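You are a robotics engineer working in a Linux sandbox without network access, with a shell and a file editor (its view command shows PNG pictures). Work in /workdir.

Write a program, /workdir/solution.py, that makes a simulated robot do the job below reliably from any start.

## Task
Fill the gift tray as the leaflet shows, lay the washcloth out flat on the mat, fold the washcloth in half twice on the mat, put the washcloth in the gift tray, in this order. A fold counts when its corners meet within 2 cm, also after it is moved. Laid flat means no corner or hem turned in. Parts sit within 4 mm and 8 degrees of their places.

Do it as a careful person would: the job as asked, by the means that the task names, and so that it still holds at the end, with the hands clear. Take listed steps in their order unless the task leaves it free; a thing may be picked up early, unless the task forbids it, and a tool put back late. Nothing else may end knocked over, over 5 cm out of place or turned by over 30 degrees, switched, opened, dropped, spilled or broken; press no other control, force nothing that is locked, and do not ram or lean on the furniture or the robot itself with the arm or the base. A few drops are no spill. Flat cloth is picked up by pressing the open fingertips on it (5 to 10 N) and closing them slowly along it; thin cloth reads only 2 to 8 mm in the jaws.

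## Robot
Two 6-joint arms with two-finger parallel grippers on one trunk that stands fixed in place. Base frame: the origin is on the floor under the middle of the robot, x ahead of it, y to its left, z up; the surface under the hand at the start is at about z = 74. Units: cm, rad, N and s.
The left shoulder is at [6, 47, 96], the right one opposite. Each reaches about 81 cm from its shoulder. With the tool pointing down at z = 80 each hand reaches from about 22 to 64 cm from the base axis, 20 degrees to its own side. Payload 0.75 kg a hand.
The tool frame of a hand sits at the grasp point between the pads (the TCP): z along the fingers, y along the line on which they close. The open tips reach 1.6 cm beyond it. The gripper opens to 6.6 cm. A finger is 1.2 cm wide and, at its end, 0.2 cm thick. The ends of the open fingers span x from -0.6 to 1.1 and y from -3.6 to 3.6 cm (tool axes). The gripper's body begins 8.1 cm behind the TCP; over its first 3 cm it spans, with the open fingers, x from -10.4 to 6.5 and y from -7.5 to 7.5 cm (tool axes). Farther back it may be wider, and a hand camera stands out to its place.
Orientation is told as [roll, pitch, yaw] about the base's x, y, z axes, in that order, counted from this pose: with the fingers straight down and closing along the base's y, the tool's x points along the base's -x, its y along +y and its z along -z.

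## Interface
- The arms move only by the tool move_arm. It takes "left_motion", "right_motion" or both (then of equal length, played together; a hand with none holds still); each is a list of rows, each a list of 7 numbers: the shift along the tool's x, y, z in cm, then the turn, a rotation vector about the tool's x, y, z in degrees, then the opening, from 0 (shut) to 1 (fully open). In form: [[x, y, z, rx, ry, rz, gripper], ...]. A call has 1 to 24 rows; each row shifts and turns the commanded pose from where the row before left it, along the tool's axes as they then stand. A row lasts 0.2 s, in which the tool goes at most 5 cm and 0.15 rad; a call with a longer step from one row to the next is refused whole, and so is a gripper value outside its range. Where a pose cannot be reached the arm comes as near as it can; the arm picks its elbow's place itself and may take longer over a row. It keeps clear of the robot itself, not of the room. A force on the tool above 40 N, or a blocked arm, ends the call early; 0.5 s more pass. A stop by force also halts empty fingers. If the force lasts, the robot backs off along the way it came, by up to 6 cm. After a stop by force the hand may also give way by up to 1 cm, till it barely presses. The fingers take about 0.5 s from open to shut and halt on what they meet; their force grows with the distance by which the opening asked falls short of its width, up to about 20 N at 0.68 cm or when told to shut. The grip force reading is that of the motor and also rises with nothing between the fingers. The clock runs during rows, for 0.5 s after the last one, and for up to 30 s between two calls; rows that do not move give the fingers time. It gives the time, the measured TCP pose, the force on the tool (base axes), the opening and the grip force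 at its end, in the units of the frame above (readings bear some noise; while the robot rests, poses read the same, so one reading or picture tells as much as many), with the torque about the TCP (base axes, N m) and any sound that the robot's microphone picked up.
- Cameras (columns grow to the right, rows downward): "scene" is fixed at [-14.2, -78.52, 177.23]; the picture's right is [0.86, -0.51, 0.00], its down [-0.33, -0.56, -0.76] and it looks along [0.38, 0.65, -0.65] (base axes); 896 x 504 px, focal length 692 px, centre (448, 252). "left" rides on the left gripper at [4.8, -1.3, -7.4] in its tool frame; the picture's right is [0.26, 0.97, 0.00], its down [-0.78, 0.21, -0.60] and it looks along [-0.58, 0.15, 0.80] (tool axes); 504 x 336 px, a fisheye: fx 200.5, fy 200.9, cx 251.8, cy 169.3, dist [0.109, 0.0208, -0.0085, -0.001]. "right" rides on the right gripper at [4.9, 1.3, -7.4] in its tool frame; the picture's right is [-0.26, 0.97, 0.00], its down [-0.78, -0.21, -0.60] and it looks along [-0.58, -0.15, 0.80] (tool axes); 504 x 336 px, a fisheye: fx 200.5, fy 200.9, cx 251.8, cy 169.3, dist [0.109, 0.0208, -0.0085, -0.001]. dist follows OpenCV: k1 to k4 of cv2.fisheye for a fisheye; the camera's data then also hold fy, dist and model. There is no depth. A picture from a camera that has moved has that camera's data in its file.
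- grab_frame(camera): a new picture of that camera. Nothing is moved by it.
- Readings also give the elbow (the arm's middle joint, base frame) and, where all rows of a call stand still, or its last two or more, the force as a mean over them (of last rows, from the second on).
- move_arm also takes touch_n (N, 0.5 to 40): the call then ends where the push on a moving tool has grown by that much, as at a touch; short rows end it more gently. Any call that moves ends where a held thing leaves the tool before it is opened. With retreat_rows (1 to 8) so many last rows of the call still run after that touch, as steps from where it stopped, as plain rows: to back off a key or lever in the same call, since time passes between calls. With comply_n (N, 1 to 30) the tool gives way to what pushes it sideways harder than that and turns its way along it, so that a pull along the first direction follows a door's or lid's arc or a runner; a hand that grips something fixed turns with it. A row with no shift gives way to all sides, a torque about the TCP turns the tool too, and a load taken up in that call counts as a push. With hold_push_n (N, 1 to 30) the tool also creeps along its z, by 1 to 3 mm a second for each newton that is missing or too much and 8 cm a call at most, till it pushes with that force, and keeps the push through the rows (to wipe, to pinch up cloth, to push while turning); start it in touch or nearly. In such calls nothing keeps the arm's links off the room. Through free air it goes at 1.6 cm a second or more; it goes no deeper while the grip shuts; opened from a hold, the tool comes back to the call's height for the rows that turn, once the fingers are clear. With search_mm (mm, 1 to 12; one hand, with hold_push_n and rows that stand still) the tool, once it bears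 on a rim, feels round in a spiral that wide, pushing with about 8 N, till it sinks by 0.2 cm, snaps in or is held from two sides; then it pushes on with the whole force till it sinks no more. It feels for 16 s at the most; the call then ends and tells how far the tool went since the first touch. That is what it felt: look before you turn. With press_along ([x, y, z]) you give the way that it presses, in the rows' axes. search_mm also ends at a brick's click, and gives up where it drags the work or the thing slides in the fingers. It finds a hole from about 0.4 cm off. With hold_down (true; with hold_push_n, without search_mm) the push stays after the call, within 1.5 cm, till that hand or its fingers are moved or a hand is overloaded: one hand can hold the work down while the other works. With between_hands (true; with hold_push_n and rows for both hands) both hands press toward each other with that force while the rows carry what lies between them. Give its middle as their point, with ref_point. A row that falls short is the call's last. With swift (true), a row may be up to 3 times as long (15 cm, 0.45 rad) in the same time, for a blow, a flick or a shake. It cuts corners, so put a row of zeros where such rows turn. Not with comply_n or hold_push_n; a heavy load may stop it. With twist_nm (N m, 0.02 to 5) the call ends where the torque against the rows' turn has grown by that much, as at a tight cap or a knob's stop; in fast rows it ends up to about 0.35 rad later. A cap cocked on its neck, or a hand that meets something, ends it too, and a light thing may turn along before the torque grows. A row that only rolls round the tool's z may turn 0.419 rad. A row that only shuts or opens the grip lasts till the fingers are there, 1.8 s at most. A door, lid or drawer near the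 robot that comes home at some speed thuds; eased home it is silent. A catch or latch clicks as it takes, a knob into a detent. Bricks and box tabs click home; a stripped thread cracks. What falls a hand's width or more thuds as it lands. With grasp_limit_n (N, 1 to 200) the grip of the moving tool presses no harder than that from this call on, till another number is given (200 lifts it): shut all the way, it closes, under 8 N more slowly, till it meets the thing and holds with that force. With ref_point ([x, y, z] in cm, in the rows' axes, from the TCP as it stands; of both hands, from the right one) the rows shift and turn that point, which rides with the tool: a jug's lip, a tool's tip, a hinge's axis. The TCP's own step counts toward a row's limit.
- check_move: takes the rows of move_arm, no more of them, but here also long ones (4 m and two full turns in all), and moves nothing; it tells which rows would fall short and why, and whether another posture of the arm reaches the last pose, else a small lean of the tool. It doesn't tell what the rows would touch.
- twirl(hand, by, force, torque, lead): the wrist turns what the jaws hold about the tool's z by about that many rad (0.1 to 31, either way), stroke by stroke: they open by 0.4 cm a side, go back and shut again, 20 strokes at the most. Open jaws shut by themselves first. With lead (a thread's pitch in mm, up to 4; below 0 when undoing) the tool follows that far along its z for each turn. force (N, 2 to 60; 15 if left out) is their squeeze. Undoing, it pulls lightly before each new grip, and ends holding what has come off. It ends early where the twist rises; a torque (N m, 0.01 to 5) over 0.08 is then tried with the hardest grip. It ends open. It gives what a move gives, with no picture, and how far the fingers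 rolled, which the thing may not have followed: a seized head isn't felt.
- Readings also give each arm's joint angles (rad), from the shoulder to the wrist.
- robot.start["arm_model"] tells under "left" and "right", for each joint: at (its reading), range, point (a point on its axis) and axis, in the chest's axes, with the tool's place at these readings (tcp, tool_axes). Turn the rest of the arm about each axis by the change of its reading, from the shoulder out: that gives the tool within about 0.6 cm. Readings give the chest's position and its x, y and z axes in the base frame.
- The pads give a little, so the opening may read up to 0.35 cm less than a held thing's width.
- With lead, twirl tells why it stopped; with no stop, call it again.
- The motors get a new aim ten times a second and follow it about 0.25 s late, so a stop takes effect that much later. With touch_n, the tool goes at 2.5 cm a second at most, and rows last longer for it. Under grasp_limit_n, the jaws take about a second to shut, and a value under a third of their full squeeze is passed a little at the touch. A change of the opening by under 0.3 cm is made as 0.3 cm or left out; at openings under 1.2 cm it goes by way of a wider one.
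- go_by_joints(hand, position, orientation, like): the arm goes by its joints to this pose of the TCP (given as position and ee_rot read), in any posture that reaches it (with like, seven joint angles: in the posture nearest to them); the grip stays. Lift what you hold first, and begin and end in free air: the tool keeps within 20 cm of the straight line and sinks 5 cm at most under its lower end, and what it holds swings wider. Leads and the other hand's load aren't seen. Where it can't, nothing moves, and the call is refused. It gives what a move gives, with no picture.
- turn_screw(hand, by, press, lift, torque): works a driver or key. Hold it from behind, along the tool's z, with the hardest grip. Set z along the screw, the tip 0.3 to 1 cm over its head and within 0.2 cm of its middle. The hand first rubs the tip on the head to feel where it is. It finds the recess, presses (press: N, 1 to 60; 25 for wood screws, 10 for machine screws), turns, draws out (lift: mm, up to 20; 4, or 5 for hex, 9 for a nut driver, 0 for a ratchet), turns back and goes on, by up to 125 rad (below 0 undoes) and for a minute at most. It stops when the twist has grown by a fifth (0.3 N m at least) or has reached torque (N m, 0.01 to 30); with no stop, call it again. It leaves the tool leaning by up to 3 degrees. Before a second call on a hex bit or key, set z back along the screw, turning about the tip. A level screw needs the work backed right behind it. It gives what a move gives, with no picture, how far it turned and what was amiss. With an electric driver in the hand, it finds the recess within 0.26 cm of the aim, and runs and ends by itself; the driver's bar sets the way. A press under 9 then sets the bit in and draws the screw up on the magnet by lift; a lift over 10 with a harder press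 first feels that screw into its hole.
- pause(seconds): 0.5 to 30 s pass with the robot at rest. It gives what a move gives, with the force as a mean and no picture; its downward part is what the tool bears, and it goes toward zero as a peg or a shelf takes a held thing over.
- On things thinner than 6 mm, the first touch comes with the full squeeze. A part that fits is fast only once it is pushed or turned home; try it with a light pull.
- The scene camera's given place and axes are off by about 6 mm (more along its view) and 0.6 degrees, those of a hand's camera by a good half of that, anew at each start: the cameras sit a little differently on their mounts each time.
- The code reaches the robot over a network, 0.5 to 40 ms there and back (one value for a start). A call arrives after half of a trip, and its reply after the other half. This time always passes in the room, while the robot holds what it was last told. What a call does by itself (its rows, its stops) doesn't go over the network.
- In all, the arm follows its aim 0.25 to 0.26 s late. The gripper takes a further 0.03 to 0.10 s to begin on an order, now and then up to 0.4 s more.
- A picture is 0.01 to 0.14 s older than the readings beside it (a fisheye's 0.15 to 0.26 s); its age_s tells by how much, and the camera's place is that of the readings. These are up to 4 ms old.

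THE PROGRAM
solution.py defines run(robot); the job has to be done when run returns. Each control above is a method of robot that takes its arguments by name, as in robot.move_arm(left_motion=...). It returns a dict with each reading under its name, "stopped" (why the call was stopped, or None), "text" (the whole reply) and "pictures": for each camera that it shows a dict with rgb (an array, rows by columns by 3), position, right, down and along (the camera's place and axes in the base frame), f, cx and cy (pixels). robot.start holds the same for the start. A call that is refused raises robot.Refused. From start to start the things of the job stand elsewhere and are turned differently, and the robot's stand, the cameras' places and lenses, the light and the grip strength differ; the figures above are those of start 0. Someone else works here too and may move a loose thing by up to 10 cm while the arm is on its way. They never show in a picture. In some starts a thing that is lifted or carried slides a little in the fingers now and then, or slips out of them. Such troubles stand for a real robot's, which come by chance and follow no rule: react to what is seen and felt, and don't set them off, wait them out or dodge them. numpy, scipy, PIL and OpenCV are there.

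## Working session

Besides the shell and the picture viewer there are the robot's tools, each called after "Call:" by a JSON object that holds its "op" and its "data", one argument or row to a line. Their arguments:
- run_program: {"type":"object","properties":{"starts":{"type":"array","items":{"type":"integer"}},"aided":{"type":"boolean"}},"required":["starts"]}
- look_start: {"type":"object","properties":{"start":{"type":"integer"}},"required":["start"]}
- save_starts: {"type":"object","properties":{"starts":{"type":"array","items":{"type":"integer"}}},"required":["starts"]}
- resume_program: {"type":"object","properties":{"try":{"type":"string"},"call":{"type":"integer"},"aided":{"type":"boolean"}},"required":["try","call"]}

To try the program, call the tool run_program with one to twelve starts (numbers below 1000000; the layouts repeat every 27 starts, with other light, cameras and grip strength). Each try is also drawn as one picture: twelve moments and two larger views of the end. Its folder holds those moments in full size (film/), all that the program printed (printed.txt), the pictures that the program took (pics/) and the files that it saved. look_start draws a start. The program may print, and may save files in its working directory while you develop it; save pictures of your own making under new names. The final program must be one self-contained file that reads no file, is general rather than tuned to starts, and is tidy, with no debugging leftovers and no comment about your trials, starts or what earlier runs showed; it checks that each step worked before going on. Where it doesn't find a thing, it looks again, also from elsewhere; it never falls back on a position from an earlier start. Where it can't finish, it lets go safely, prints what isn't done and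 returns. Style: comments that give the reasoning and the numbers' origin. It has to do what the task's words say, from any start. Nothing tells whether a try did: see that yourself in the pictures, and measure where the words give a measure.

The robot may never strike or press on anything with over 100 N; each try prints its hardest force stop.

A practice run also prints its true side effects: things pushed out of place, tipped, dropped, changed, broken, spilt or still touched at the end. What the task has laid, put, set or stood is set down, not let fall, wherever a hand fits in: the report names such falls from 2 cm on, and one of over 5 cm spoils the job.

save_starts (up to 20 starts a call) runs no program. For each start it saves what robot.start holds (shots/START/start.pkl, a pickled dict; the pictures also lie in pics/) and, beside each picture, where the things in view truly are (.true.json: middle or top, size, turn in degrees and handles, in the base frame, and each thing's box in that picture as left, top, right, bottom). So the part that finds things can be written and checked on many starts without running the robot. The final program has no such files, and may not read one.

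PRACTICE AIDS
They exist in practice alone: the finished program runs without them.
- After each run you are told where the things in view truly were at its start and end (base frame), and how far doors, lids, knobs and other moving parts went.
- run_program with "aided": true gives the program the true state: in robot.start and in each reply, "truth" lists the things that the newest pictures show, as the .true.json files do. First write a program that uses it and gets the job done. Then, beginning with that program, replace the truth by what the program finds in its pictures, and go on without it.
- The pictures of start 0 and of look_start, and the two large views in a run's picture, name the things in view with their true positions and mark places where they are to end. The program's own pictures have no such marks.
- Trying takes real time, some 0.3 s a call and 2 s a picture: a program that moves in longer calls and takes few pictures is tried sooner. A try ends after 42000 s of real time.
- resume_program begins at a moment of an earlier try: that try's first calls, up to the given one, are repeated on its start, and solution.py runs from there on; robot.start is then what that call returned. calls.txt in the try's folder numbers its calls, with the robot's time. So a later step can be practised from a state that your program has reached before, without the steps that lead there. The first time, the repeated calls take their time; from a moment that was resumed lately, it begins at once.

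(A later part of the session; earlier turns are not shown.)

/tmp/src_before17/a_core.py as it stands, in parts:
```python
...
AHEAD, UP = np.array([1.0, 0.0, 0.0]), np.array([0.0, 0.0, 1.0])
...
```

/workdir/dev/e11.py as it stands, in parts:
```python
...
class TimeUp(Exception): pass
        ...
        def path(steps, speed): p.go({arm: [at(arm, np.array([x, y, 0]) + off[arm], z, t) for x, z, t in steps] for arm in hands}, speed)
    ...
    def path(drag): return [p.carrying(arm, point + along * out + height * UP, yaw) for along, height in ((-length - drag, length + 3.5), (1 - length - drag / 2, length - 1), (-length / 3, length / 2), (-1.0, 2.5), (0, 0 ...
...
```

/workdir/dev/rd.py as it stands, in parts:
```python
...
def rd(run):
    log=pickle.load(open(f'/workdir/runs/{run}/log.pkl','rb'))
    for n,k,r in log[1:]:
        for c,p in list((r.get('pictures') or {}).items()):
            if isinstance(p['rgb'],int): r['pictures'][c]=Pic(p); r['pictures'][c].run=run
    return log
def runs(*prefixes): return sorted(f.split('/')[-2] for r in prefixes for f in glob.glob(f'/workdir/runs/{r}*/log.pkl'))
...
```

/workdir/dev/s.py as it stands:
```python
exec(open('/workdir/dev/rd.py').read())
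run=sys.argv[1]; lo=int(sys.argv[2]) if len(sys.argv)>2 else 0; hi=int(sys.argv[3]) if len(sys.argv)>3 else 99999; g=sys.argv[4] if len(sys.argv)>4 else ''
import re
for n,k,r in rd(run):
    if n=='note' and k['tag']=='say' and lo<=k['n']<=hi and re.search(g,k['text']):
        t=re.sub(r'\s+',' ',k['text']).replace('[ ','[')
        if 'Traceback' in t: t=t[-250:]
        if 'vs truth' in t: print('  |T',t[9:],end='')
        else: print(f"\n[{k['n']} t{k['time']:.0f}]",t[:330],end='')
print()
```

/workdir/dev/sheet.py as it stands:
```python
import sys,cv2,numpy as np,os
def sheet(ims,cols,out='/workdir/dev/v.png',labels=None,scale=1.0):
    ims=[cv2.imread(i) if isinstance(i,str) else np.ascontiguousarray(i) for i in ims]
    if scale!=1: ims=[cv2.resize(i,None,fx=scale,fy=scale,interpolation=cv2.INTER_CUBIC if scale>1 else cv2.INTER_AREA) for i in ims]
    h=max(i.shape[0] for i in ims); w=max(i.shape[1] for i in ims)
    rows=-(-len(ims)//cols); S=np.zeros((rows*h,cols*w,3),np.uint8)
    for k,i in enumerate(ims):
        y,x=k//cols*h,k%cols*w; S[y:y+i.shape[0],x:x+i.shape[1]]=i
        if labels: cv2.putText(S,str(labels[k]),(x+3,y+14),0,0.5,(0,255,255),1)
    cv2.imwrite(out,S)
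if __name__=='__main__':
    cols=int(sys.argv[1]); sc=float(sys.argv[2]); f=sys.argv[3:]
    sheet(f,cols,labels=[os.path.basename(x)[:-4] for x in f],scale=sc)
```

```bash
cd /workdir; cat dev/t_e17.py; for s in 382 385 390; do echo == $s; python3 dev/s.py 028_start$s 0 2000 'flat\?|LOST|size|UNFOLD|vision|follow' | cut -c1-150 | head -48; done
```

```text
import sys; sys.path.insert(0,'/workdir/dev')
from rd import *
def gap(C): return cdist(C[:,:2],C[:,:2]).max()
def f(v): return '('+','.join(f'{x:5.2f}' for x in v)+')'
for run in runs(*[a for a in sys.argv[1:] if a[0]!='-']):
    o=[]
    for n,k,r in rd(run):
        if n!='note': continue
        if k['tag']=='say':
            t=k['text']
            if t[:4] in('LOST','UNFO','STOP','RIGI'): o.append(f"[{k['time']:.0f} {t[:48]}]")
            if t[:4]=='way ': o.append('sweep')
            if t[:4]=='pair' and len(t)>12: o.append('2')
            if t[:8]=='one hand': o.append('1')
        if k['tag']!='state': continue
        nm=k['name']
        if nm=='FLAT': o.append(f"\n   FLAT t{k['time']:.0f}")
        if nm=='plan': o.append(f"V{k['first']} in{k['inset']} c{k['carry']}")
        if nm=='hreleased': o.append(f"strip{f(k['o'])} u{k['unroll']:.2f}")
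        if nm in('released','cdone'): o.append(f"{nm} {gap(k['C']):.2f}")
    print('==',run,' '.join(o))
== 382

[62 t81] LOST the insert slipped out of the left hand
[124 t161] LOST the insert would not go into the tray
[176 t228] flat? [18.72 15.33 21.28 12. ] 2.38 252 [45.41 35.27 58.33 27.03 70.82 44.26 59.34 47.78]
[193 t258] flat? [30.14 25.82 24.37 20.16] 3.69 587 [31.49 -18.76 52.96 -4.41 43.47 18.04 24.73 10.62]
[200 t267] LOST the left hand missed the cloth
[206 t274] flat? [29.09 25.43 25.73 22.39] 3.36 631 [31.39 -17.62 53.17 -4.47 43.31 19.3 22.85 10.19]
[230 t310] flat? [32.02 1.89 92.38 72.26] 49.98 439 [58.9 -19.36 58.95 -17.48 65.13 74.69 40.43 6.78]
[260 t350] flat? [29.38 29.85 29.71 29.84] 0.67 879 [33.16 -8.37 63.01 -8.31 63.62 21.39 33.78 21. ]
[274 t369] follow failed right
[274 t369] vision off left [-4.65 -0.69 0. ]
[274 t369] vision off right [2.49 -1.52 0.2 ]
[278 t373] vision off left [-3.32 0.57 0. ]
[286 t382] size [30.67 15.69] 442 -94.0
[306 t415] size [15.18 16.68] 227 -99.0
[306 t415] LOST the washcloth does not lie in its place
[306 t415] UNFOLD
[331 t450] flat? [16.04 15.99 12.21 21.79] 1.28 251 [33.12 -21.32 45.8 -11.58 44.4 0.54 24.32 -7.91]
[355 t488] flat? [21.38 23.01 26.32 26.57] 4.42 567 [41.28 -8.64 64.29 -8.8 62.62 17.47 36.58 12.21]
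[381 t529] flat? [17.52 30.16 25.37 26.94] 2.69 594 [30.99 -4.21 60.85 -8.5 61.9 16.84 35.27 12.77]
[385 t536] LOST a hand was stopped on its way
[390 t542] flat? [17.32 30.19 25.48 26.94] 2.74 593 [30.93 -4.09 60.8 -8.5 61.81 16.96 35.21 12.69]
[400 t553] LOST the cloth's tip is no longer where it was
[414 t567] flat? [18.59 29.69 25.18 29.09] 3.08 629 [32.48 -4.69 61.89 -8.7 64.19 16.38 35.23 13.7 ]
[419 t577] LOST a hand was stopped on its way
[424 t583] flat? [18.46 29.64 25.1 29.12] 2.05 629 [32.53 -4.67 61.88 -8.84 64.53 16.11 35.53 13.55]
[453 t624] flat? [29.95 30.08 28.24 29.36] 1.92 853 [30.76 -7.2 60.84 -7.45 60.65 20.78 31.36 22.74]
[481 t665] flat? [29.75 29.78 29.46 29.83] 0.32 883 [32.26 -9.03 62.04 -9.03 61.74 20.43 31.91 20.72]
[495 t685] follow failed right
[495 t685] vision off right [2.19 -0.03 0.2 ]
[507 t698] size [31.32 15.36] 449 -89.0
[527 t726] size [15.06 16. ] 229 -88.0
[527 t726] LOST the washcloth does not lie in its place
[527 t726] UNFOLD
[553 t769] flat? [29.71 10.98 23.88 12.77] 2.34 302 [46.26 -7.15 51.27 2.63 36.09 21.07 25.43 14.04]
[580 t805] flat? [29.1 7.43 40.36 34.28] 4.78 596 [56.3 -14.93 61.56 -9.69 60.94 30.66 36.62 6.5 ]
[604 t841] flat? [29.59 30.04 29.64 29.66] 0.53 883 [31.99 -8.52 62.04 -8.56 61.4 21.07 31.73 21.07]
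[618 t858] follow failed right
[618 t858] vision off right [2.89 0.27 0.2 ]
[630 t871] size [31.14 15.64] 452 -89.0
[650 t898] size [15.69 15.71] 230 -89.0
[650 t898] LOST the washcloth does not lie in its place
[650 t898] UNFOLD
[675 t940] flat? [26.79 23.31 25.1 28.03] 9.33 318 [34.67 1.34 53.34 -12.61 44.66 10.95 19.59 23.48]
== 385

[134 t188] LOST the insert would not go into the tray
[180 t247] LOST the insert would not go into the tray
[201 t275] LOST the right hand missed the insert
[262 t350] flat? [20.92 17.81 18.3 12. ] 4.36 250 [40.8 6.29 57.24 13.15 55.01 31.32 43.81 26.99]
[291 t394] flat? [32.79 31.57 14.43 31.57] 7.94 471 [34.36 -18.48 59.46 -37.64 56.83 -23.45 53.74 7.97]
[315 t427] flat? [29.36 25.81 25.61 22.46] 1.55 652 [27.91 -27.94 53.5 -31.27 53.85 -5.67 32.43 1.08]
[322 t436] LOST the left hand missed the cloth
[336 t452] flat? [29.49 25.74 25.8 22.52] 1.13 654 [27.87 -26.89 53.23 -31.34 54.07 -5.56 32.92 2.17]
[339 t456] LOST the cloth's tip is out of reach
[344 t461] flat? [29.37 26.17 26.55 21.95] 1.23 657 [27.88 -26.78 53.62 -31.45 53.67 -4.9 32.89 2.16]
[372 t502] flat? [29.84 29.28 29.14 29.75] 0.66 864 [27.39 -33.61 56.66 -32.91 56.6 -3.77 26.85 -3.77]
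[385 t521] follow failed left
[386 t521] vision off left [1.15 1.44 0. ]
[398 t533] size [30.17 15.74] 449 90.0
[418 t562] size [15.4 15.69] 227 93.0
[419 t562] UNFOLD
[444 t596] flat? [47.06 29.96 24.74 13.6 ] 11.44 563 [48.02 -37.01 54.11 -7.68 35.77 8.94 23.47 3.14]
[469 t631] flat? [29.53 31.4 30. 24.53] 1.5 814 [26.61 -25.73 56.68 -34.75 58.29 -4.8 34.91 2.62]
[498 t671] flat? [29.81 28.55 28.94 30.07] 0.43 861 [27.56 -35.92 56.03 -33.8 55.18 -4.87 25.14 -6.21]
[512 t689] flat? [29.58 25.8 29.76 29.18] 0.92 805 [30.07 -33.31 55.86 -32.9 55.66 -3.13 26.49 -3.95]
[540 t728] flat? [29.4 28.94 29.48 29.94] 0.5 865 [26.52 -32.64 55.46 -32.38 55.96 -2.9 26.02 -3.25]
[553 t747] follow failed left
[554 t747] vision off left [-1.56 -1.96 0.2 ]
[554 t747] vision off right [-0.11 -0.6 0. ]
[566 t760] size [30.62 15.57] 441 85.0
[586 t789] size [15.17 15.74] 228 85.0
[586 t789] LOST the washcloth does not lie in its place
[586 t789] UNFOLD
[611 t824] flat? [24.57 21.31 37.74 7.93] 4.72 365 [35.07 -17.72 55.97 -21.87 34.54 9.2 27.46 5.64]
[639 t866] flat? [29.46 28.71 29.04 30.05] 2.66 846 [25.53 -33.77 54.23 -32.97 54.19 -3.94 24.14 -4.34]
[668 t908] flat? [29.62 29.29 29.56 29.85] 0.83 872 [24.26 -34.37 53.55 -34.37 54.54 -4.83 24.69 -4.75]
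[682 t932] flat? [29.03 24.79 29.82 26.86] 0.68 755 [28.12 -33.33 52.89 -34.2 54.72 -4.44 27.85 -4.3 ]
== 390

[83 t106] LOST the insert slipped out of the right hand
[133 t169] flat? [20.47 18.95 16.51 12.66] 4.22 252 [46.85 11.83 65.8 11.8 71.27 27.37 58.67 28.54]
[151 t207] flat? [35.41 32.79 12.02 19.53] 4.68 455 [36.83 -31.62 49.42 -1.35 46.37 10.28 28.35 2.76]
[175 t242] flat? [29.58 25.65 28.38 20.74] 1.49 668 [37.67 -21.41 63.2 -23.98 62.16 4.38 41.72 7.89]
[204 t281] flat? [29.63 29.55 29.7 29.78] 0.5 878 [31.28 -24.55 60.83 -24.16 61.02 5.53 31.24 5.08]
[217 t300] follow failed left
[218 t300] vision off left [3.55 0.35 0.2 ]
[230 t313] size [30. 15.21] 442 90.0
[250 t342] size [15.47 16.12] 233 89.0
[250 t342] LOST the washcloth does not lie in its place
[250 t342] UNFOLD
[271 t376] flat? [43.45 6.59 30.05 17.95] 3.18 362 [29.17 -26.27 35.66 -25.15 48.81 1.86 38.09 16.26]
[297 t412] flat? [28.89 29.25 31.95 17.43] 0.91 674 [36.77 -14.66 63.65 -26.19 62.68 5.75 46.62 12.5 ]
[326 t451] flat? [29.62 29.88 29.43 29.72] 0.49 880 [30.37 -22.36 60.19 -24.31 62.38 5.03 32.73 7.16]
[344 t474] flat? [29.26 26.78 29.56 28.85] 0.74 814 [33.29 -23.04 60.06 -23.79 62.14 5.7 33.29 6.21]
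[372 t515] flat? [29.27 29.73 29.62 29.86] 0.45 878 [31.97 -24.4 61.7 -24.26 61.05 5.35 31.2 4.86]
[385 t534] follow failed left
[386 t534] vision off left [2.11 -1.02 0.2 ]
[386 t534] vision off right [-0.43 -0.37 0.2 ]
[402 t552] size [29.65 14.82] 425 86.0
[422 t579] size [15.44 14.8 ] 219 86.0
[422 t579] LOST the washcloth does not lie in its place
[422 t579] UNFOLD
[435 t598] LOST a hand was stopped on its way
[441 t604] flat? [14.96 14.76 14.55 14.64] 0.51 216 [29.51 -8.83 44.25 -9.5 45.68 4.98 31.08 6.05]
[465 t644] flat? [29.02 15.29 15.34 23.89] 3.42 336 [42.42 -18.74 51.63 -30.94 62.4 -20.02 60.69 3.81]
[492 t680] flat? [16.78 16.46 31.25 20.01] 2.11 387 [43.91 -20.09 59.33 -25.86 65.55 4.76 47.41 -3.68]
[510 t715] flat? [38.07 24.52 24.69 7.35] 7.52 383 [25.66 -24.84 44.94 -9.68 38.93 14.26 31.74 12.74]
[540 t756] flat? [29.33 29.3 29.84 29.21] 0.86 862 [31.3 -19.43 60.27 -23.84 63.7 5.79 34.75 9.7 ]
[554 t775] flat? [29.42 27.85 29.52 28.47] 0.75 824 [33.1 -23.22 60.95 -23.72 61.15 5.8 32.68 6.2 ]
[582 t812] flat? [29.41 29.7 29.54 29.7 ] 0.44 875 [31.53 -24.16 61.23 -24.15 60.94 5.39 31.24 5.25]
[595 t831] follow failed left
[596 t831] vision off left [-1.1 -1.35 0.2 ]
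[596 t831] vision off right [-0.35 -0.47 0.2 ]
[608 t844] size [30.31 15.1 ] 431 80.0
[628 t872] size [15.37 15.69] 228 78.0
[643 t896] UNFOLD
[655 t914] LOST the left hand missed the cloth
[661 t920] flat? [15.23 14.96 14.68 15.73] 0.64 227 [33.96 -8.54 48.89 -7.62 47.97 7.03 32.25 6.6 ]
[682 t955] flat? [15.05 22.5 14.21 17.6 ] 3.89 264 [23.44 2.72 45.13 -3.26 45.04 10.95 28.48 16.89]
[696 t971] LOST the left hand missed the cloth
```

```bash
cd /workdir; cat src/a_core.py
```

```text
import copy
import itertools

import cv2
import numpy as np
from scipy.ndimage import gaussian_filter1d, minimum_filter1d
from scipy.optimize import least_squares
from scipy.spatial.distance import cdist

TABLE = 74.0      # height of the table top; all heights are calibrated to it
TIP = 1.6         # the fingertips reach this far beyond the TCP
TIPS = np.array([0.4, 0.0, TIP])   # the middle between their ends, in the tool frame
FULL_OPEN = 6.6   # widest opening of the jaws
AHEAD, UP = np.array([1.0, 0.0, 0.0]), np.array([0.0, 0.0, 1.0])
DOWN_AXES = np.diag([-1.0, 1.0, -1.0])   # tool axes at roll = pitch = yaw = 0


class Trouble(Exception):
    """A step did not work; the text says which."""


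class Lost(Trouble):
    """A move, a grasp or a placing failed in a way that is worth another try."""


# ---------------------------------------------------------------------------
# Poses (4 x 4 matrices, cm; angles named yaw or tilt are in degrees)
# ---------------------------------------------------------------------------

def rot(vector):
    return cv2.Rodrigues(np.array(vector, float))[0]


def rotvec(R):
    axis = np.array([R[2, 1] - R[1, 2], R[0, 2] - R[2, 0], R[1, 0] - R[0, 1]]) / 2
    sin, cos = np.linalg.norm(axis), (np.trace(R) - 1) / 2
    if cos < -0.9:
        return cv2.Rodrigues(np.ascontiguousarray(R))[0].ravel()
    return axis * (np.arctan2(sin, cos) / sin if sin > 1e-12 else 1.0)


def pose(position=(0, 0, 0), R=None):
    M = np.eye(4)
    M[:3, 3] = position
    if R is not None:
        M[:3, :3] = R
    return M


def spin(yaw):
    return rot(UP * np.radians(yaw))


def upright(x, y, z, yaw):
    return pose((x, y, z), spin(yaw))


def yaw_of(M):
    return bearing(M[:2, 0])


def bearing(v):
    return np.degrees(np.arctan2(v[1], v[0]))


def heading(yaw):
    return spin(yaw)[:, 0]


def wrap(angle, period=360.0):
    return (angle + period / 2) % period - period / 2


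def unit(v):
    return v / np.maximum(np.linalg.norm(v, axis=-1, keepdims=True), 1e-9)


def norm(v):
    return np.linalg.norm(v, axis=-1)


def inv(M):
    return pose(-M[:3, :3].T @ M[:3, 3], M[:3, :3].T)


def apply(M, points):
    return np.asarray(points, float) @ M[:3, :3].T + M[:3, 3]


def from_six(v):
    return pose(v[:3], rot(v[3:]))


def to_six(M):
    return np.r_[M[:3, 3], rotvec(M[:3, :3])]


def shifted(M, by):
    return pose(M[:3, 3] + by, M[:3, :3])


def raised(M, height):
    return shifted(M, UP * height)


def orthonormal(R):
    u, _, vt = np.linalg.svd(R)
    return u @ vt


def camera_pose(picture):
    axes = np.c_[picture["right"], picture["down"], picture["along"]]
    return pose(picture["position"], orthonormal(axes))


# ---------------------------------------------------------------------------
# Arms
# ---------------------------------------------------------------------------

JOINTS = [0, 1, 3, 4, 5, 6]   # the third of the seven readings is a dummy
HAND_LENGTH = 20.0            # wrist centre to TCP, from the arm model
WRIST_REACH = 59.3            # upper arm 30.6 + forearm 30, less a bend of the elbow
ELBOW_LIMIT = 2.47            # the arm silently stays short of bends over about 2.53 rad
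# Friction and gravity leave each joint this far from its aim (rad) after a move
# up (1) or down (-1) its range. They are first values; each arm refines them.
JOINT_LAG = {1: (-0.006, 0.002, 0.0, -0.005, -0.004, -0.008), -1: (0.006, 0.022, 0.02, 0.005, 0.006, 0.008)}
# The robot keeps these corners of the hand (fingers, rail, camera, back; tool
# axes) off its base plate. They and the limits come from check_move's answers.
HAND_CORNERS = np.array([[x, side * y, z] for side in (1, -1) for x, y, z in (
    (1.5, 3.6, 1.6), (2.2, 4.9, -1.0), (-1.6, 4.9, -1.0), (3.3, 7.4, -4.2), (-3.4, 7.4, -4.2), (6.6, 1.5, -6.4),
    (-9.8, 2.0, -9.5))])
PLATE_FRONT, PLATE_TOP = 18.7, 84.5


class Arm:
    """Kinematics and state of one arm.

    The readings come from the motors and are off by constant joint offsets.
    `nominal` maps joints to the pose that the robot reports and is commanded
    in; `true` maps them to where the hand really is, once calibrated.
    """

    def __init__(self, name, start):
        model = start["arm_model"][name]
        chest = np.array(start["chest position"])
        self.name = name
        self.side = 1 if name == "left" else -1
        self.rest = np.array(model["at"])[JOINTS]
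        self.range = np.array(model["range"])[JOINTS]
        self.points = np.array(model["point"])[JOINTS] + chest
        self.axes = unit(np.array(model["axis"])[JOINTS])
        self.home = pose(model["tcp"] + chest, orthonormal(np.array(model["tool_axes"]).T))
        self.shoulder = self.points[1]
        self.errors = np.zeros(18)   # joint offsets, camera mount, arm base
        self.lag = {way: np.array(lag) for way, lag in JOINT_LAG.items()}
        self.opening, self.view = 1.0, None
        self.read(start)
        self.lose_aim()
        self.mounts = [to_six(inv(self.nominal(self.q)) @ camera_pose(start["pictures"][name]))]

    def read(self, reply):
        roll, pitch, yaw = reply[self.name + "_ee_rot"]
        R = rot([0, 0, yaw]) @ rot([0, pitch, 0]) @ rot([roll, 0, 0]) @ DOWN_AXES
        # The pose is told to 0.1 mm, the joints only to 1 mrad: refine them.
        joints = np.array(reply[self.name + "_joint angles"])[JOINTS]
        self.q = self.invert(pose(reply[self.name + "_position"], R), joints)
        self.force = np.array(reply[self.name + "_contact_force"])
        self.width = reply[self.name + "_gripper_width"]
        self.squeeze = reply[self.name + "_gripper_force"]

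    def chain(self, q):
        """Tool pose and its Jacobian by the product of the joints' turns."""
        M, axes, points = np.eye(4), [], []
        for axis, point, angle in zip(self.axes, self.points, q - self.rest):
            axes.append(M[:3, :3] @ axis)
            points.append(apply(M, point))
            R = rot(axis * angle)
            M = M @ pose(point - R @ point, R)
        M = M @ self.home
        return M, np.vstack([np.cross(axes, M[:3, 3] - np.array(points)).T, np.array(axes).T])

    def nominal(self, q):
        return self.chain(q)[0]

    def invert(self, target, q):
        """Damped Newton steps from q to the joints of a nominal pose."""
        scale = np.r_[1, 1, 1, [HAND_LENGTH] * 3]
        for _ in range(40):
            M, J = self.chain(q)
            miss = scale * np.r_[target[:3, 3] - M[:3, 3], rotvec(target[:3, :3] @ M[:3, :3].T)]
            if np.abs(miss).max() < 1e-3:
                break
            J = J * scale[:, None]
            step = np.linalg.solve(J.T @ J + 0.05 * np.eye(6), J.T @ miss)
            q = q + step / max(1.0, np.abs(step).max() / 0.4)
        return q

    def base(self, errors):
        return pose(self.shoulder) @ from_six(errors[12:]) @ pose(-self.shoulder)

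    def true(self, q, errors=None):
        errors = self.errors if errors is None else errors
        return self.base(errors) @ self.nominal(q + errors[:6])

    def mount(self, errors=None):
        """True pose of the camera in the tool frame."""
        errors = self.errors if errors is None else errors
        return from_six(errors[6:12]) @ self.told_mount()

    def told_mount(self):
        return from_six(np.mean(self.mounts, axis=0))

    @property
    def tool(self):
        return self.true(self.q)

    pose = tool

    def solve(self, target, reach=WRIST_REACH):
        """Joints (elbow up, wrist unflipped) for a true pose, or None."""
        target = inv(self.base(self.errors)) @ target
        wrist = target[:3, 3] - HAND_LENGTH * target[:3, 2] - self.shoulder
        if norm(wrist) > reach:
            return None
        azimuth = np.radians(bearing(wrist))
        q = np.array([azimuth * self.axes[0, 2], 0.3, 1.4, 0.0, 1.2, 0.0])
        sideways = self.nominal(q)[:3, :2].T @ target[:3, 0]
        q[5] = np.arctan2(sideways[1], sideways[0]) * np.sign(self.axes[5] @ self.home[:3, 2])
        q = self.invert(target, q)
        if norm(to_six(inv(self.nominal(q)) @ target)) > 0.02:
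            return None
        q = q - self.errors[:6]
        q[5] = wrap(q[5], 2 * np.pi)
        inside = (q > self.range[:, 0] + 0.05) & (q < self.range[:, 1] - 0.05)
        # A nearly straight wrist would make the forearm spin: keep it bent.
        return q if inside.all() and q[4] > 0.15 and abs(q[3]) < 1.4 else None

    def meets_plate(self, M):
        x, y, z = apply(M, HAND_CORNERS).T
        # The arms' own feet stand on the plate and are taller.
        wall = np.where(np.abs(np.abs(y) - abs(self.shoulder[1])) < 12, PLATE_TOP + 6, PLATE_TOP)
        return ((x < PLATE_FRONT) & (z < wall)).any()

    def can(self, *poses):
        """Whether the arm reaches all these poses with some room to spare."""
        for M in poses:
            q = None if self.meets_plate(M) else self.solve(M, WRIST_REACH - 0.5)
            if q is None or q[2] > ELBOW_LIMIT:
                return False
        return True

    def azimuth(self, point):
        return bearing(np.asarray(point)[:2] - self.shoulder[:2])

    def hand(self, point, yaw, tilt=0.0, lean=None, held=(0, 0, 0)):
        """Tool pose with its point `held` at a place: fingers down and the camera
        looking along yaw, then tilted so that the fingers point toward the
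        direction lean (away from the shoulder, if none is given)."""
        lean = self.azimuth(point) if lean is None else lean
        R = rot(np.radians(tilt) * heading(lean - 90)) @ spin(yaw) @ DOWN_AXES
        return pose(np.array(point) - R @ held, R)

    def leaning(self, M, held=(0, 0, 0)):
        """A pose, tilted about a point of the tool as far as the arm needs to reach it."""
        point = apply(M, held)
        for tilt in np.radians(np.arange(0, 70, 2)):
            R = rot(tilt * heading(self.azimuth(point) - 90)) @ M[:3, :3]
            if norm(point - R @ held - HAND_LENGTH * R[:, 2] - self.shoulder) < WRIST_REACH - 1.5:
                break
        return pose(point - R @ held, R)

    def reaching(self, point, yaw, tilt=0.0, held=(0, 0, 0)):
        return self.leaning(self.hand(point, yaw, tilt, None, held), held)

    def viewing(self, point, distance, yaw, tilt=0.0, ahead=8.0):
        """A pose from which the camera sees a point so many degrees ahead of the
        fingers' direction. The fingers leave -8 to 18 degrees free."""
        for more in range(int(tilt), 75, 3):
            M = self.hand(point, yaw, more)
            sight = rot([0, -np.radians(ahead), 0])[:, 2]
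            M[:3, 3] = point - M[:3, :3] @ (distance * sight + self.mount()[:3, 3])
            if self.can(M):
                return M
        return None

    def lose_aim(self):
        """Rows count from the robot's aim, which is unknown at first and after a
        stop or a push. The next long free move shows it again."""
        self.aim, self.lost_aim = self.q - (self.lag[1] + self.lag[-1]) / 2, True

    def aim_for(self, q, q_from):
        """The aim that friction turns into the joints q, coming from q_from."""
        ways = [q - q_from > 0.002, q - q_from < -0.002]
        return q - np.select(ways, [self.lag[1], self.lag[-1]], self.q - self.aim)

    def learn(self, turned):
        """After a free move, joints that slid show their lag, or else the aim."""
        slid = np.abs(turned) > 0.03
        surplus = (self.q - self.aim - np.where(turned > 0, self.lag[1], self.lag[-1])) * slid
        if self.lost_aim or np.abs(surplus).max() > 0.04:
            self.aim, self.lost_aim = self.aim + surplus, slid.sum() < 5
        else:
            for way in self.lag:
                self.lag[way] += 0.25 * surplus * (np.sign(turned) == way)


def eased(count):
    """Shares of a path after each of so many rows, slower at both ends."""
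    middle = np.arange(count) + 0.5
    steps = np.minimum(1.0, np.minimum(middle, count - middle) / 1.5)
    return np.cumsum(steps) / steps.sum()


class Body:
    """Both arms: motion, grip and pictures."""

    def __init__(self, robot):
        self.robot = robot
        self.left, self.right = self.arms = [Arm(name, robot.start) for name in ("left", "right")]
        self.moved = False
        self.table_colour = {}

    def call(self, control, **arguments):
        try:
            reply = getattr(self.robot, control)(**arguments)
        except self.robot.Refused as refusal:
            raise Trouble(f"{control} was refused: {refusal}") from None
        for arm in self.arms:
            arm.read(reply)
        self.moved = control != "pause"
        return reply

    def pause(self, seconds=0.5):
        self.call("pause", seconds=seconds)

    @staticmethod
    def line(arm, start, end, count):
        """Rows for a straight way of the TCP. The orientation follows the
        joints, so that the wrist turns the way that its range allows."""
        first, last = arm.nominal(start), arm.nominal(end)
        rows, before = [], first
        for share in eased(count):
            M = arm.nominal(start + share * (end - start))
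            M[:3, 3] = first[:3, 3] + share * (last[:3, 3] - first[:3, 3])
            rows.append(to_six(inv(before) @ M))
            before = M
        return np.array(rows)

    def play(self, aims, speed=20.0, openings=None, **options):
        """Runs the arms together through their lists of aims; False if stopped."""
        rows = {arm: [] for arm in aims}
        for leg in range(len(next(iter(aims.values())))):
            for count in itertools.count(1):
                lines = [self.line(arm, ([arm.aim] + way)[leg], way[leg], count) for arm, way in aims.items()]
                steps = np.vstack(lines)
                # A row lasts 0.2 s and may turn by 0.15 rad.
                if norm(steps[:, :3]).max() <= speed * 0.2 and norm(steps[:, 3:]).max() <= 0.145:
                    break
            for arm, steps in zip(aims, lines):
                rows[arm].extend(steps)
        for arm, way in aims.items():
            if openings and arm in openings:
                arm.opening = float(np.clip(openings[arm] / FULL_OPEN, 0, 1))
            rows[arm] = [[*map(float, row[:3]), *map(float, np.degrees(row[3:])), arm.opening]
                         for row in rows[arm]]
            arm.aim = way[-1]
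        for first in range(0, len(rows[arm]), 24):
            motions = {arm.name + "_motion": rows[arm][first:first + 24] for arm in aims}
            reply = self.call("move_arm", **motions, **options)
            if reply["stopped"] or "out of reach" in reply["text"]:
                for arm in aims:
                    arm.lose_aim()
                return False
        return True

    def move_both(self, paths, speed=20.0, openings=None, free=True, **options):
        """Moves hands through lists of true poses; False if stopped on the way.
        `free` says that nothing but a light load acts on the hands at the end."""
        aims, last_start = {}, {}
        for arm, path in paths.items():
            joints = [arm.solve(M, WRIST_REACH + 0.7) for M in path]
            if any(q is None for q in joints):
                raise Lost(f"the {arm.name} hand cannot reach {path[-1][:3, 3].round()}")
            aims[arm] = [arm.aim_for(q, before) for q, before in zip(joints, [arm.q] + joints)]
            last_start[arm] = ([arm.q] + joints)[-2]
        arrived = self.play(aims, speed, openings, **options)
        if arrived and free:
            for arm in paths:
                arm.learn(arm.q - last_start[arm])
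        return arrived

    def move(self, arm, *path, speed=20.0, opening=None, **options):
        return self.move_both({arm: path}, speed, None if opening is None else {arm: opening}, **options)

    def creep(self, arm, target, point=(0, 0, 0), within=0.12, tries=3):
        """Corrects a pose in free air till a point of the tool is where the target
        has it. Every move scatters by about 1 mm, so less is a matter of luck."""
        def miss():
            return norm((apply(arm.tool, point) - apply(target, point)) * (1, 1, 0.5))

        for _ in range(tries):
            if miss() < within:
                break
            self.move(arm, target, speed=5.0)
        return miss()

    def push(self, arm, force, rows, opening=None, **options):
        """Presses straight down with a force for so many rows; then, if an
        opening is given, the jaws go to it while the push lasts."""
        motion = [[0.0] * 6 + [arm.opening]] * rows
        if opening is not None:
            arm.opening = opening / FULL_OPEN
            motion += [[0.0] * 6 + [arm.opening]] * 2
        reply = self.call("move_arm", **{arm.name + "_motion": motion}, hold_push_n=force,
                          press_along=(-arm.tool[2, :3]).tolist(), **options)
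        arm.lose_aim()
        return reply

    def grip(self, arms, opening, limit=200):
        """Sets the jaws of one or two hands; the second row lets them settle."""
        arms = arms if isinstance(arms, (list, tuple)) else [arms]
        for arm in arms:
            arm.opening = float(np.clip(opening / FULL_OPEN, 0, 1))
        motions = {arm.name + "_motion": [[0.0] * 6 + [arm.opening]] * 2 for arm in arms}
        self.call("move_arm", **motions, grasp_limit_n=limit)

    def look(self, arm):
        """A picture from a hand, with the calibrated pose of its camera."""
        if self.moved:
            self.pause()   # pictures are 0.26 s old, and the arm trails by as much
        picture = self.robot.grab_frame(camera=arm.name)["pictures"][arm.name]
        told = camera_pose(picture)
        if len(arm.mounts) < 6:
            arm.mounts.append(to_six(inv(arm.nominal(arm.q)) @ told))
        arm.q = arm.invert(told @ inv(arm.told_mount()), arm.q)
        view = View(picture, arm.tool @ arm.mount(), arm)
        if arm.name not in self.table_colour:
            self.table_colour[arm.name] = view.find_table_colour()
        view.balance(self.table_colour[arm.name])
        arm.view = view
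        return view
```

```bash
cd /workdir; cat > dev/t_g4.py <<'EOF'
import sys; sys.path.insert(0,'/workdir/dev')
from rd import *
def f(v): return '('+','.join(f'{x:5.2f}' for x in v)+')'
def g(v): return '('+','.join(f'{x:5.1f}' for x in v)+')'
for run in runs(*[a for a in sys.argv[1:] if a[0]!='-']):
    log=rd(run); mat=[k for n,k,r in log if n=='note' and k['tag']=='cal'][0]['mat']; m=mat[:2,3]
    print('==',run,'mat',g(m))
    for n,k,r in log:
        if n!='note' or k['tag']!='state': continue
        nm=k['name']
        if nm in('hem','hlook','hdown','hreleased','released'):
            C=k['C'][k['order']]
            s=f"{k['time']:4.0f} {nm:9s}"
            if nm in('hem','hlook'):
                idx=(3,2) if nm=='hem' else (0,1)
                if nm=='hem': s+=' near '+' '.join(g(C[i,:2]) for i in idx)+' err '+' '.join(f(k['seen'][j][:2]-C[i,:2]) for j,i in enumerate(idx))
                else: s+=' low  '+' '.join(g(C[i]-(0,0,74.2)) for i in idx)+' err '+' '.join(f(k['seen'][j][:2]-C[i,:2]) for j,i in enumerate(idx))
            elif nm=='hdown': continue
            else: s+=' '+' '.join(g(c[:2]-m) for c in C)
            print(s)
EOF
python3 dev/t_g4.py 028 | grep -v '^==.*\(387\|393\|395\)'
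```

```text
== 028_start382 mat ( 49.9,  9.1)
 355 hem       near ( 34.3, 20.5) ( 33.5, -8.5) err (-0.38, 0.57) (-0.22,-0.02)
 369 hlook     low  ( 36.9, 20.3,  0.4) ( 30.7, -6.9,  0.8) err (-4.89,-0.74) ( 2.27,-1.49)
 373 hlook     low  ( 36.9, 20.3,  0.3) ( 29.2, -6.9,  0.5) err (-3.49, 0.56) (-0.60, 0.16)
 380 hreleased (-14.6, 12.0) (-20.9,-16.0) (-19.6,-17.2) (-17.1, 10.6)
 411 released  (-21.3,-14.4) (-20.6,-15.7) (-19.2,-16.9) (-21.2,-14.4)
 669 hem       near ( 32.0, 20.6) ( 32.4, -8.9) err (-0.07, 0.03) (-0.11,-0.32)
 685 hlook     low  ( 31.0, 20.8,  0.3) ( 31.0, -8.4,  0.6) err (-0.56,-0.02) ( 1.97, 0.01)
 688 hlook     low  ( 31.0, 20.8,  0.3) ( 31.0, -8.4,  0.6) err (-0.27,-0.12) (-0.43,-0.18)
 695 hreleased (-18.9, 11.8) (-19.1,-17.4) (-17.8,-18.3) (-19.5, 10.8)
 722 released  (-17.8,-16.2) (-19.2,-15.5) (-18.0,-16.4) (-18.5,-16.6)
 844 hem       near ( 32.0, 20.9) ( 32.5, -8.6) err (-0.20, 0.09) (-0.31,-0.19)
 858 hlook     low  ( 31.0, 20.4,  0.3) ( 30.3, -8.7,  0.1) err (-0.52, 0.31) ( 2.67, 0.31)
 861 hlook     low  ( 31.0, 20.4,  0.3) ( 30.3, -8.7,  0.1) err (-0.18, 0.27) (-0.57,-0.13)
 868 hreleased (-18.9, 11.5) (-19.7,-17.8) (-18.5,-18.6) (-20.1, 10.3)
 894 released  (-18.3,-16.3) (-19.9,-16.3) (-18.9,-17.1) (-19.3,-17.7)
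== 028_start385 mat ( 39.4,-21.0)
 506 hem       near ( 27.5,-33.6) ( 27.0, -4.0) err (-0.09,-0.18) (-0.21, 0.14)
 521 hlook     low  ( 30.8,-33.4,  0.7) ( 29.6, -4.3,  0.3) err (-0.60,-0.23) ( 0.93, 1.37)
 524 hlook     low  ( 30.8,-33.4,  0.7) ( 29.6, -4.3,  0.3) err (-0.17,-0.14) (-0.36, 0.10)
 531 hreleased ( -8.5,-12.5) ( -9.8, 16.7) (-10.0, 17.2) (-10.4,-11.7)
 558 released  ( -9.1, 14.1) ( -9.9, 14.9) (-10.2, 15.4) (-10.5, 15.4)
 733 hem       near ( 26.6,-32.5) ( 26.4, -3.1) err (-0.18,-0.24) (-0.25, 0.10)
 747 hlook     low  ( 30.0,-29.6,  0.3) ( 32.3, -0.9,  0.1) err (-0.35,-0.53) (-1.76,-2.04)
 750 hlook     low  ( 30.0,-29.6,  0.3) ( 32.2, -0.8,  0.1) err (-0.13,-0.28) (-0.30,-0.00)
 758 hreleased ( -9.4, -8.6) ( -7.1, 20.2) ( -5.8, 20.8) ( -9.4, -7.9)
 784 released  ( -7.1, 18.1) ( -7.4, 19.0) ( -6.1, 19.5) ( -6.8, 19.3)
== 028_start390 mat ( 49.7,-12.1)
 285 hem       near ( 31.4,-24.6) ( 31.3,  5.2) err (-0.10, 0.01) (-0.14, 0.07)
 300 hlook     low  ( 29.7,-23.6,  0.6) ( 29.4,  5.7,  0.1) err (-0.73,-0.24) ( 3.30, 0.29)
 304 hlook     low  ( 29.8,-23.6,  0.6) ( 29.4,  5.7,  0.1) err (-0.30,-0.26) (-0.19,-0.09)
 311 hreleased (-20.0,-11.4) (-20.3, 17.8) (-19.0, 18.0) (-20.2,-11.2)
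 337 released  (-19.3, 15.8) (-20.4, 16.6) (-19.1, 16.7) (-19.1, 17.3)
 519 hem       near ( 32.2,-24.2) ( 31.5,  4.8) err (-0.15,-0.42) (-0.23, 0.14)
 534 hlook     low  ( 29.5,-22.3,  0.6) ( 30.9,  7.0,  0.2) err (-0.72,-0.33) ( 1.87,-1.08)
 538 hlook     low  ( 29.5,-22.3,  0.6) ( 30.9,  7.0,  0.2) err (-0.27,-0.24) (-0.39,-0.09)
 545 hreleased (-20.2,-10.0) (-18.5, 19.3) (-17.8, 19.5) (-20.9, -8.9)
 575 released  (-18.5, 17.0) (-18.9, 17.8) (-18.9, 18.1) (-18.8, 18.3)
 816 hem       near ( 31.9,-24.4) ( 31.4,  4.9) err (-0.20,-0.13) (-0.31, 0.19)
 831 hlook     low  ( 29.8,-21.5,  0.5) ( 34.1,  7.3,  0.3) err (-0.64,-0.42) (-1.34,-1.41)
 835 hlook     low  ( 29.8,-21.5,  0.4) ( 34.1,  7.3,  0.3) err (-0.41,-0.04) (-0.43, 0.17)
 842 hreleased (-20.0, -9.1) (-14.5, 19.9) (-15.0, 19.9) (-20.5, -8.3)
 868 released  (-14.6, 18.0) (-14.9, 18.4) (-15.6, 18.5) (-14.6, 19.3)
== 028_start396 mat ( 39.3, -1.1)
 401 hem       near ( 27.4,-15.0) ( 26.6, 14.3) err (-0.12,-0.27) (-0.33, 0.19)
 415 hlook     low  ( 28.1,-18.5,  0.9) ( 28.2, 10.7,  0.4) err (-0.94,-0.10) (-0.91, 0.23)
 418 hlook     low  ( 28.1,-18.5,  0.9) ( 28.2, 10.7,  0.4) err (-0.20,-0.03) (-0.49, 0.21)
 425 hreleased (-11.3,-17.4) (-11.1, 11.9) (-10.6, 12.6) (-12.5,-16.4)
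 456 released  (-10.1,  9.6) (-11.3,  9.9) (-10.9, 10.6) (-11.1, 10.9)
 580 hem       near ( 26.6,-15.5) ( 26.2, 14.3) err (-0.27, 0.02) (-0.16, 0.06)
 595 hlook     low  ( 28.5,-19.0,  0.6) ( 27.6, 10.1,  0.3) err (-0.78,-0.17) (-0.79, 0.20)
 599 hlook     low  ( 28.5,-19.0,  0.6) ( 27.6, 10.1,  0.3) err (-0.18,-0.21) (-0.32, 0.14)
 605 hreleased (-10.8,-17.9) (-11.7, 11.3) (-10.9, 11.8) (-11.5,-17.4)
 631 released  (-10.7,  9.6) (-11.8,  9.5) (-11.0, 10.2) (-11.3, 10.8)
== 028_start398 mat ( 39.6, -1.0)
 338 hem       near ( 26.3,-13.8) ( 26.6, 15.8) err (-0.07,-0.24) (-0.27, 0.05)
 353 hlook     low  ( 27.7,-18.8,  0.3) ( 28.5, 10.4,  0.7) err (-1.00,-0.23) (-1.01, 0.25)
 356 hlook     low  ( 27.7,-18.8,  0.3) ( 28.5, 10.4,  0.7) err (-0.36,-0.13) (-0.47, 0.25)
 364 hreleased (-11.9,-17.8) (-11.1, 11.4) (-10.6, 11.8) (-12.2,-17.2)
 390 released  (-10.8,  8.6) (-11.3,  9.5) (-10.8,  9.9) (-11.0,  9.7)
 630 hem       near ( 27.1,-15.4) ( 26.2, 13.8) err (-0.10,-0.36) (-0.16, 0.20)
 645 hlook     low  ( 28.2,-18.9,  0.3) ( 27.9, 10.4,  0.3) err (-0.78,-0.11) (-0.81, 0.21)
 648 hlook     low  ( 28.2,-18.9,  0.3) ( 27.9, 10.4,  0.3) err (-0.33,-0.14) (-0.44, 0.09)
 655 hreleased (-11.4,-17.9) (-11.7, 11.4) (-11.1, 11.9) (-12.4,-17.0)
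 681 released  (-11.2,  9.0) (-11.9,  9.4) (-11.4,  9.9) (-11.8, 10.2)
== 028_start404 mat ( 44.7, -5.7)
 259 hem       near ( 27.0,-16.8) ( 27.0, 12.7) err (-0.23,-0.14) (-0.08, 0.23)
 274 hlook     low  ( 27.2,-20.4,  0.3) ( 28.1,  8.8,  0.3) err (-0.82,-0.23) ( 2.43,-0.42)
 278 hlook     low  ( 27.2,-20.4,  0.3) ( 28.1,  8.8,  0.3) err (-0.16,-0.24) (-0.30, 0.16)
 285 hreleased (-17.5,-14.6) (-16.5, 14.5) (-15.9, 15.2) (-18.1,-13.9)
 315 released  (-16.1, 12.9) (-16.9, 13.0) (-16.4, 13.7) (-16.6, 13.9)
```

```bash
cd /workdir; cat > dev/t_g5.py <<'EOF'
import sys; sys.path.insert(0,'/workdir/dev')
from rd import *
def f(v): return '('+','.join(f'{x:5.2f}' for x in v)+')'
def gap(C): return cdist(C[:,:2],C[:,:2]).max()
rows=[]
for run in runs(*[a for a in sys.argv[1:] if a[0]!='-']):
    log=rd(run)
    for n,k,r in log:
        if n!='note' or k['tag']!='state': continue
        nm=k['name']
        if nm=='plan': plan=k
        if nm=='hreleased': hs=k['C'][k['order']][:,2]-74.2
        if nm=='before':
            C=k['C'][k['order']]; way,out=k['d'],-k['h']; A=np.c_[way,out,UP]
            a,b=(C[3]-C[0])@A,(C[2]-C[1])@A
        if nm=='lifted': w=k['w']
        if nm=='goal': C=k['C'][k['order']]; b2=(C[2]-C[1])@A; goal=k['goal']
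        if nm=='down': tip=k['tip']; lean=k['lean']
        if nm in('released','cdone'):
            C=k['C'][k['order']]; P=(C-np.r_[(C[1,:2]+C[2,:2])/2,74.2])@A
            lower=P[2]-P[1]; upper=P[3]-P[0]; mid=(P[3]+P[0])/2
            if nm=='released':
                print(run[-3:],f"V{plan['first']} i{plan['inset']} w{w:.2f} l{lean:2d} a",f(a[:2]),'b',f(b[:2]),'h',f(hs),'| low-b',f(lower[:2]-b[:2]),'up-a',f(upper[:2]-a[:2]*(-1,1)),'mid',f(mid[:2]),'h',f(P[[1,2,3,0],2]),f'{gap(C):.2f}')
                P0=P
            else: print('     carry',plan['carry'],' '.join(f(p) for p in (P-P0)[[1,2,3,0]]),f'{gap(C):.2f}')
EOF
python3 dev/t_g5.py 028
```

```text
382 V1 i6.0 w0.45 l 6 a ( 1.58, 2.39) b ( 1.10,-1.39) h ( 0.30, 0.50, 0.80, 3.00) | low-b (-0.01,-0.10) up-a ( 1.57,-2.49) mid (-1.79, 1.49) h ( 0.50, 0.80, 0.30, 1.10) 3.26
382 V1 i7.2 w0.67 l 8 a ( 0.99, 0.61) b ( 0.92,-1.29) h ( 0.30, 0.50, 0.70, 0.70) | low-b (-0.00, 0.10) up-a ( 1.38, 0.09) mid ( 0.46,-0.44) h ( 0.40, 0.70, 1.80, 2.90) 1.57
382 V1 i6.0 w0.70 l 6 a ( 1.19, 1.21) b ( 0.81,-1.19) h ( 0.30, 0.10, 1.80, 0.30) | low-b (-0.00, 0.20) up-a ( 2.58,-0.20) mid ( 0.30,-0.60) h ( 0.10, 1.00, 2.20, 2.70) 1.72
385 V0 i7.2 w0.56 l 0 a ( 0.81, 1.90) b ( 0.50, 0.20) h ( 0.70, 0.30, 0.80, 1.00) | low-b ( 0.00, 0.10) up-a ( 2.11,-0.50) mid (-0.40,-0.25) h ( 0.30, 0.80, 1.40, 2.30) 1.91
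385 V0 i6.0 w0.80 l 1 a ( 0.70, 0.07) b ( 0.72,-1.24) h ( 0.30, 0.20, 0.60, 1.40) | low-b (-0.10,-0.01) up-a ( 1.92,-0.25) mid (-0.57, 0.15) h ( 0.30, 0.80, 1.20, 2.40) 1.72
390 V2 i7.2 w0.65 l 0 a ( 0.10, 0.20) b ( 0.28,-1.30) h ( 0.60, 0.10, 1.40, 1.30) | low-b (-0.10, 0.00) up-a ( 1.60,-0.42) mid (-0.06,-0.55) h ( 0.10, 0.90, 1.50, 2.20) 1.53
390 V2 i6.0 w0.62 l 2 a ( 1.07, 0.75) b ( 0.23,-0.69) h ( 0.70, 0.30, 2.10, 1.50) | low-b ( 0.07, 0.70) up-a ( 2.35,-0.39) mid (-0.29,-0.26) h ( 0.20, 0.80, 1.60, 2.10) 1.33
390 V2 i7.2 w0.57 l 8 a ( 0.71, 0.62) b (-0.08, 0.49) h ( 0.50, 0.20, 1.60, 0.90) | low-b (-0.03, 0.20) up-a ( 2.00,-0.42) mid ( 0.35,-0.60) h ( 0.30, 0.80, 1.90, 2.10) 1.35
     carry 6.6 ( 0.14,-0.23, 0.00) (-0.14, 0.23,-0.30) (-0.07, 0.44,-0.10) (-0.48, 0.48,-0.10) 1.70
396 V0 i6.0 w0.65 l 6 a ( 0.95, 1.24) b ( 0.72,-0.47) h ( 0.60, 0.40, 0.60, 0.50) | low-b (-0.00, 0.10) up-a ( 2.20,-0.19) mid ( 0.02,-0.50) h ( 0.50, 0.80, 1.80, 2.20) 1.64
396 V0 i7.2 w0.54 l 8 a ( 0.50, 0.70) b ( 0.50,-0.80) h ( 0.50, 0.30, 0.90, 0.60) | low-b ( 0.20,-0.00) up-a ( 1.71,-0.10) mid ( 0.35,-0.40) h ( 0.30, 0.90, 1.70, 2.20) 1.39
     carry 5.6 ( 0.45,-0.45, 0.00) (-0.45, 0.45, 0.30) ( 0.05,-0.45, 0.30) ( 0.15,-0.65, 0.20) 1.40
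398 V1 i7.2 w0.66 l 6 a ( 0.59, 0.32) b ( 0.42,-0.48) h ( 0.30, 0.50, 1.40, 1.00) | low-b (-0.00, 0.00) up-a ( 1.68,-0.08) mid (-0.54,-0.17) h ( 0.30, 0.90, 2.20, 2.90) 1.30
398 V1 i6.0 w0.66 l 4 a ( 0.88, 1.02) b ( 0.51,-0.59) h ( 0.30, 0.30, 0.90, 0.90) | low-b (-0.00, 0.10) up-a ( 2.07,-0.39) mid (-0.05,-0.15) h ( 0.30, 0.80, 1.80, 2.80) 1.34
     carry 6.6 (-0.36, 0.39, 0.00) ( 0.36,-0.39, 0.10) (-0.95, 0.08, 0.10) (-1.25, 0.18,-0.10) 2.53
404 V2 i6.0 w0.68 l 2 a ( 0.67, 0.63) b ( 0.73,-0.57) h ( 0.30, 0.30, 1.30, 1.50) | low-b (-0.00, 0.10) up-a ( 1.64,-0.09) mid ( 0.06,-0.30) h ( 0.30, 0.90, 1.50, 2.60) 1.12
```

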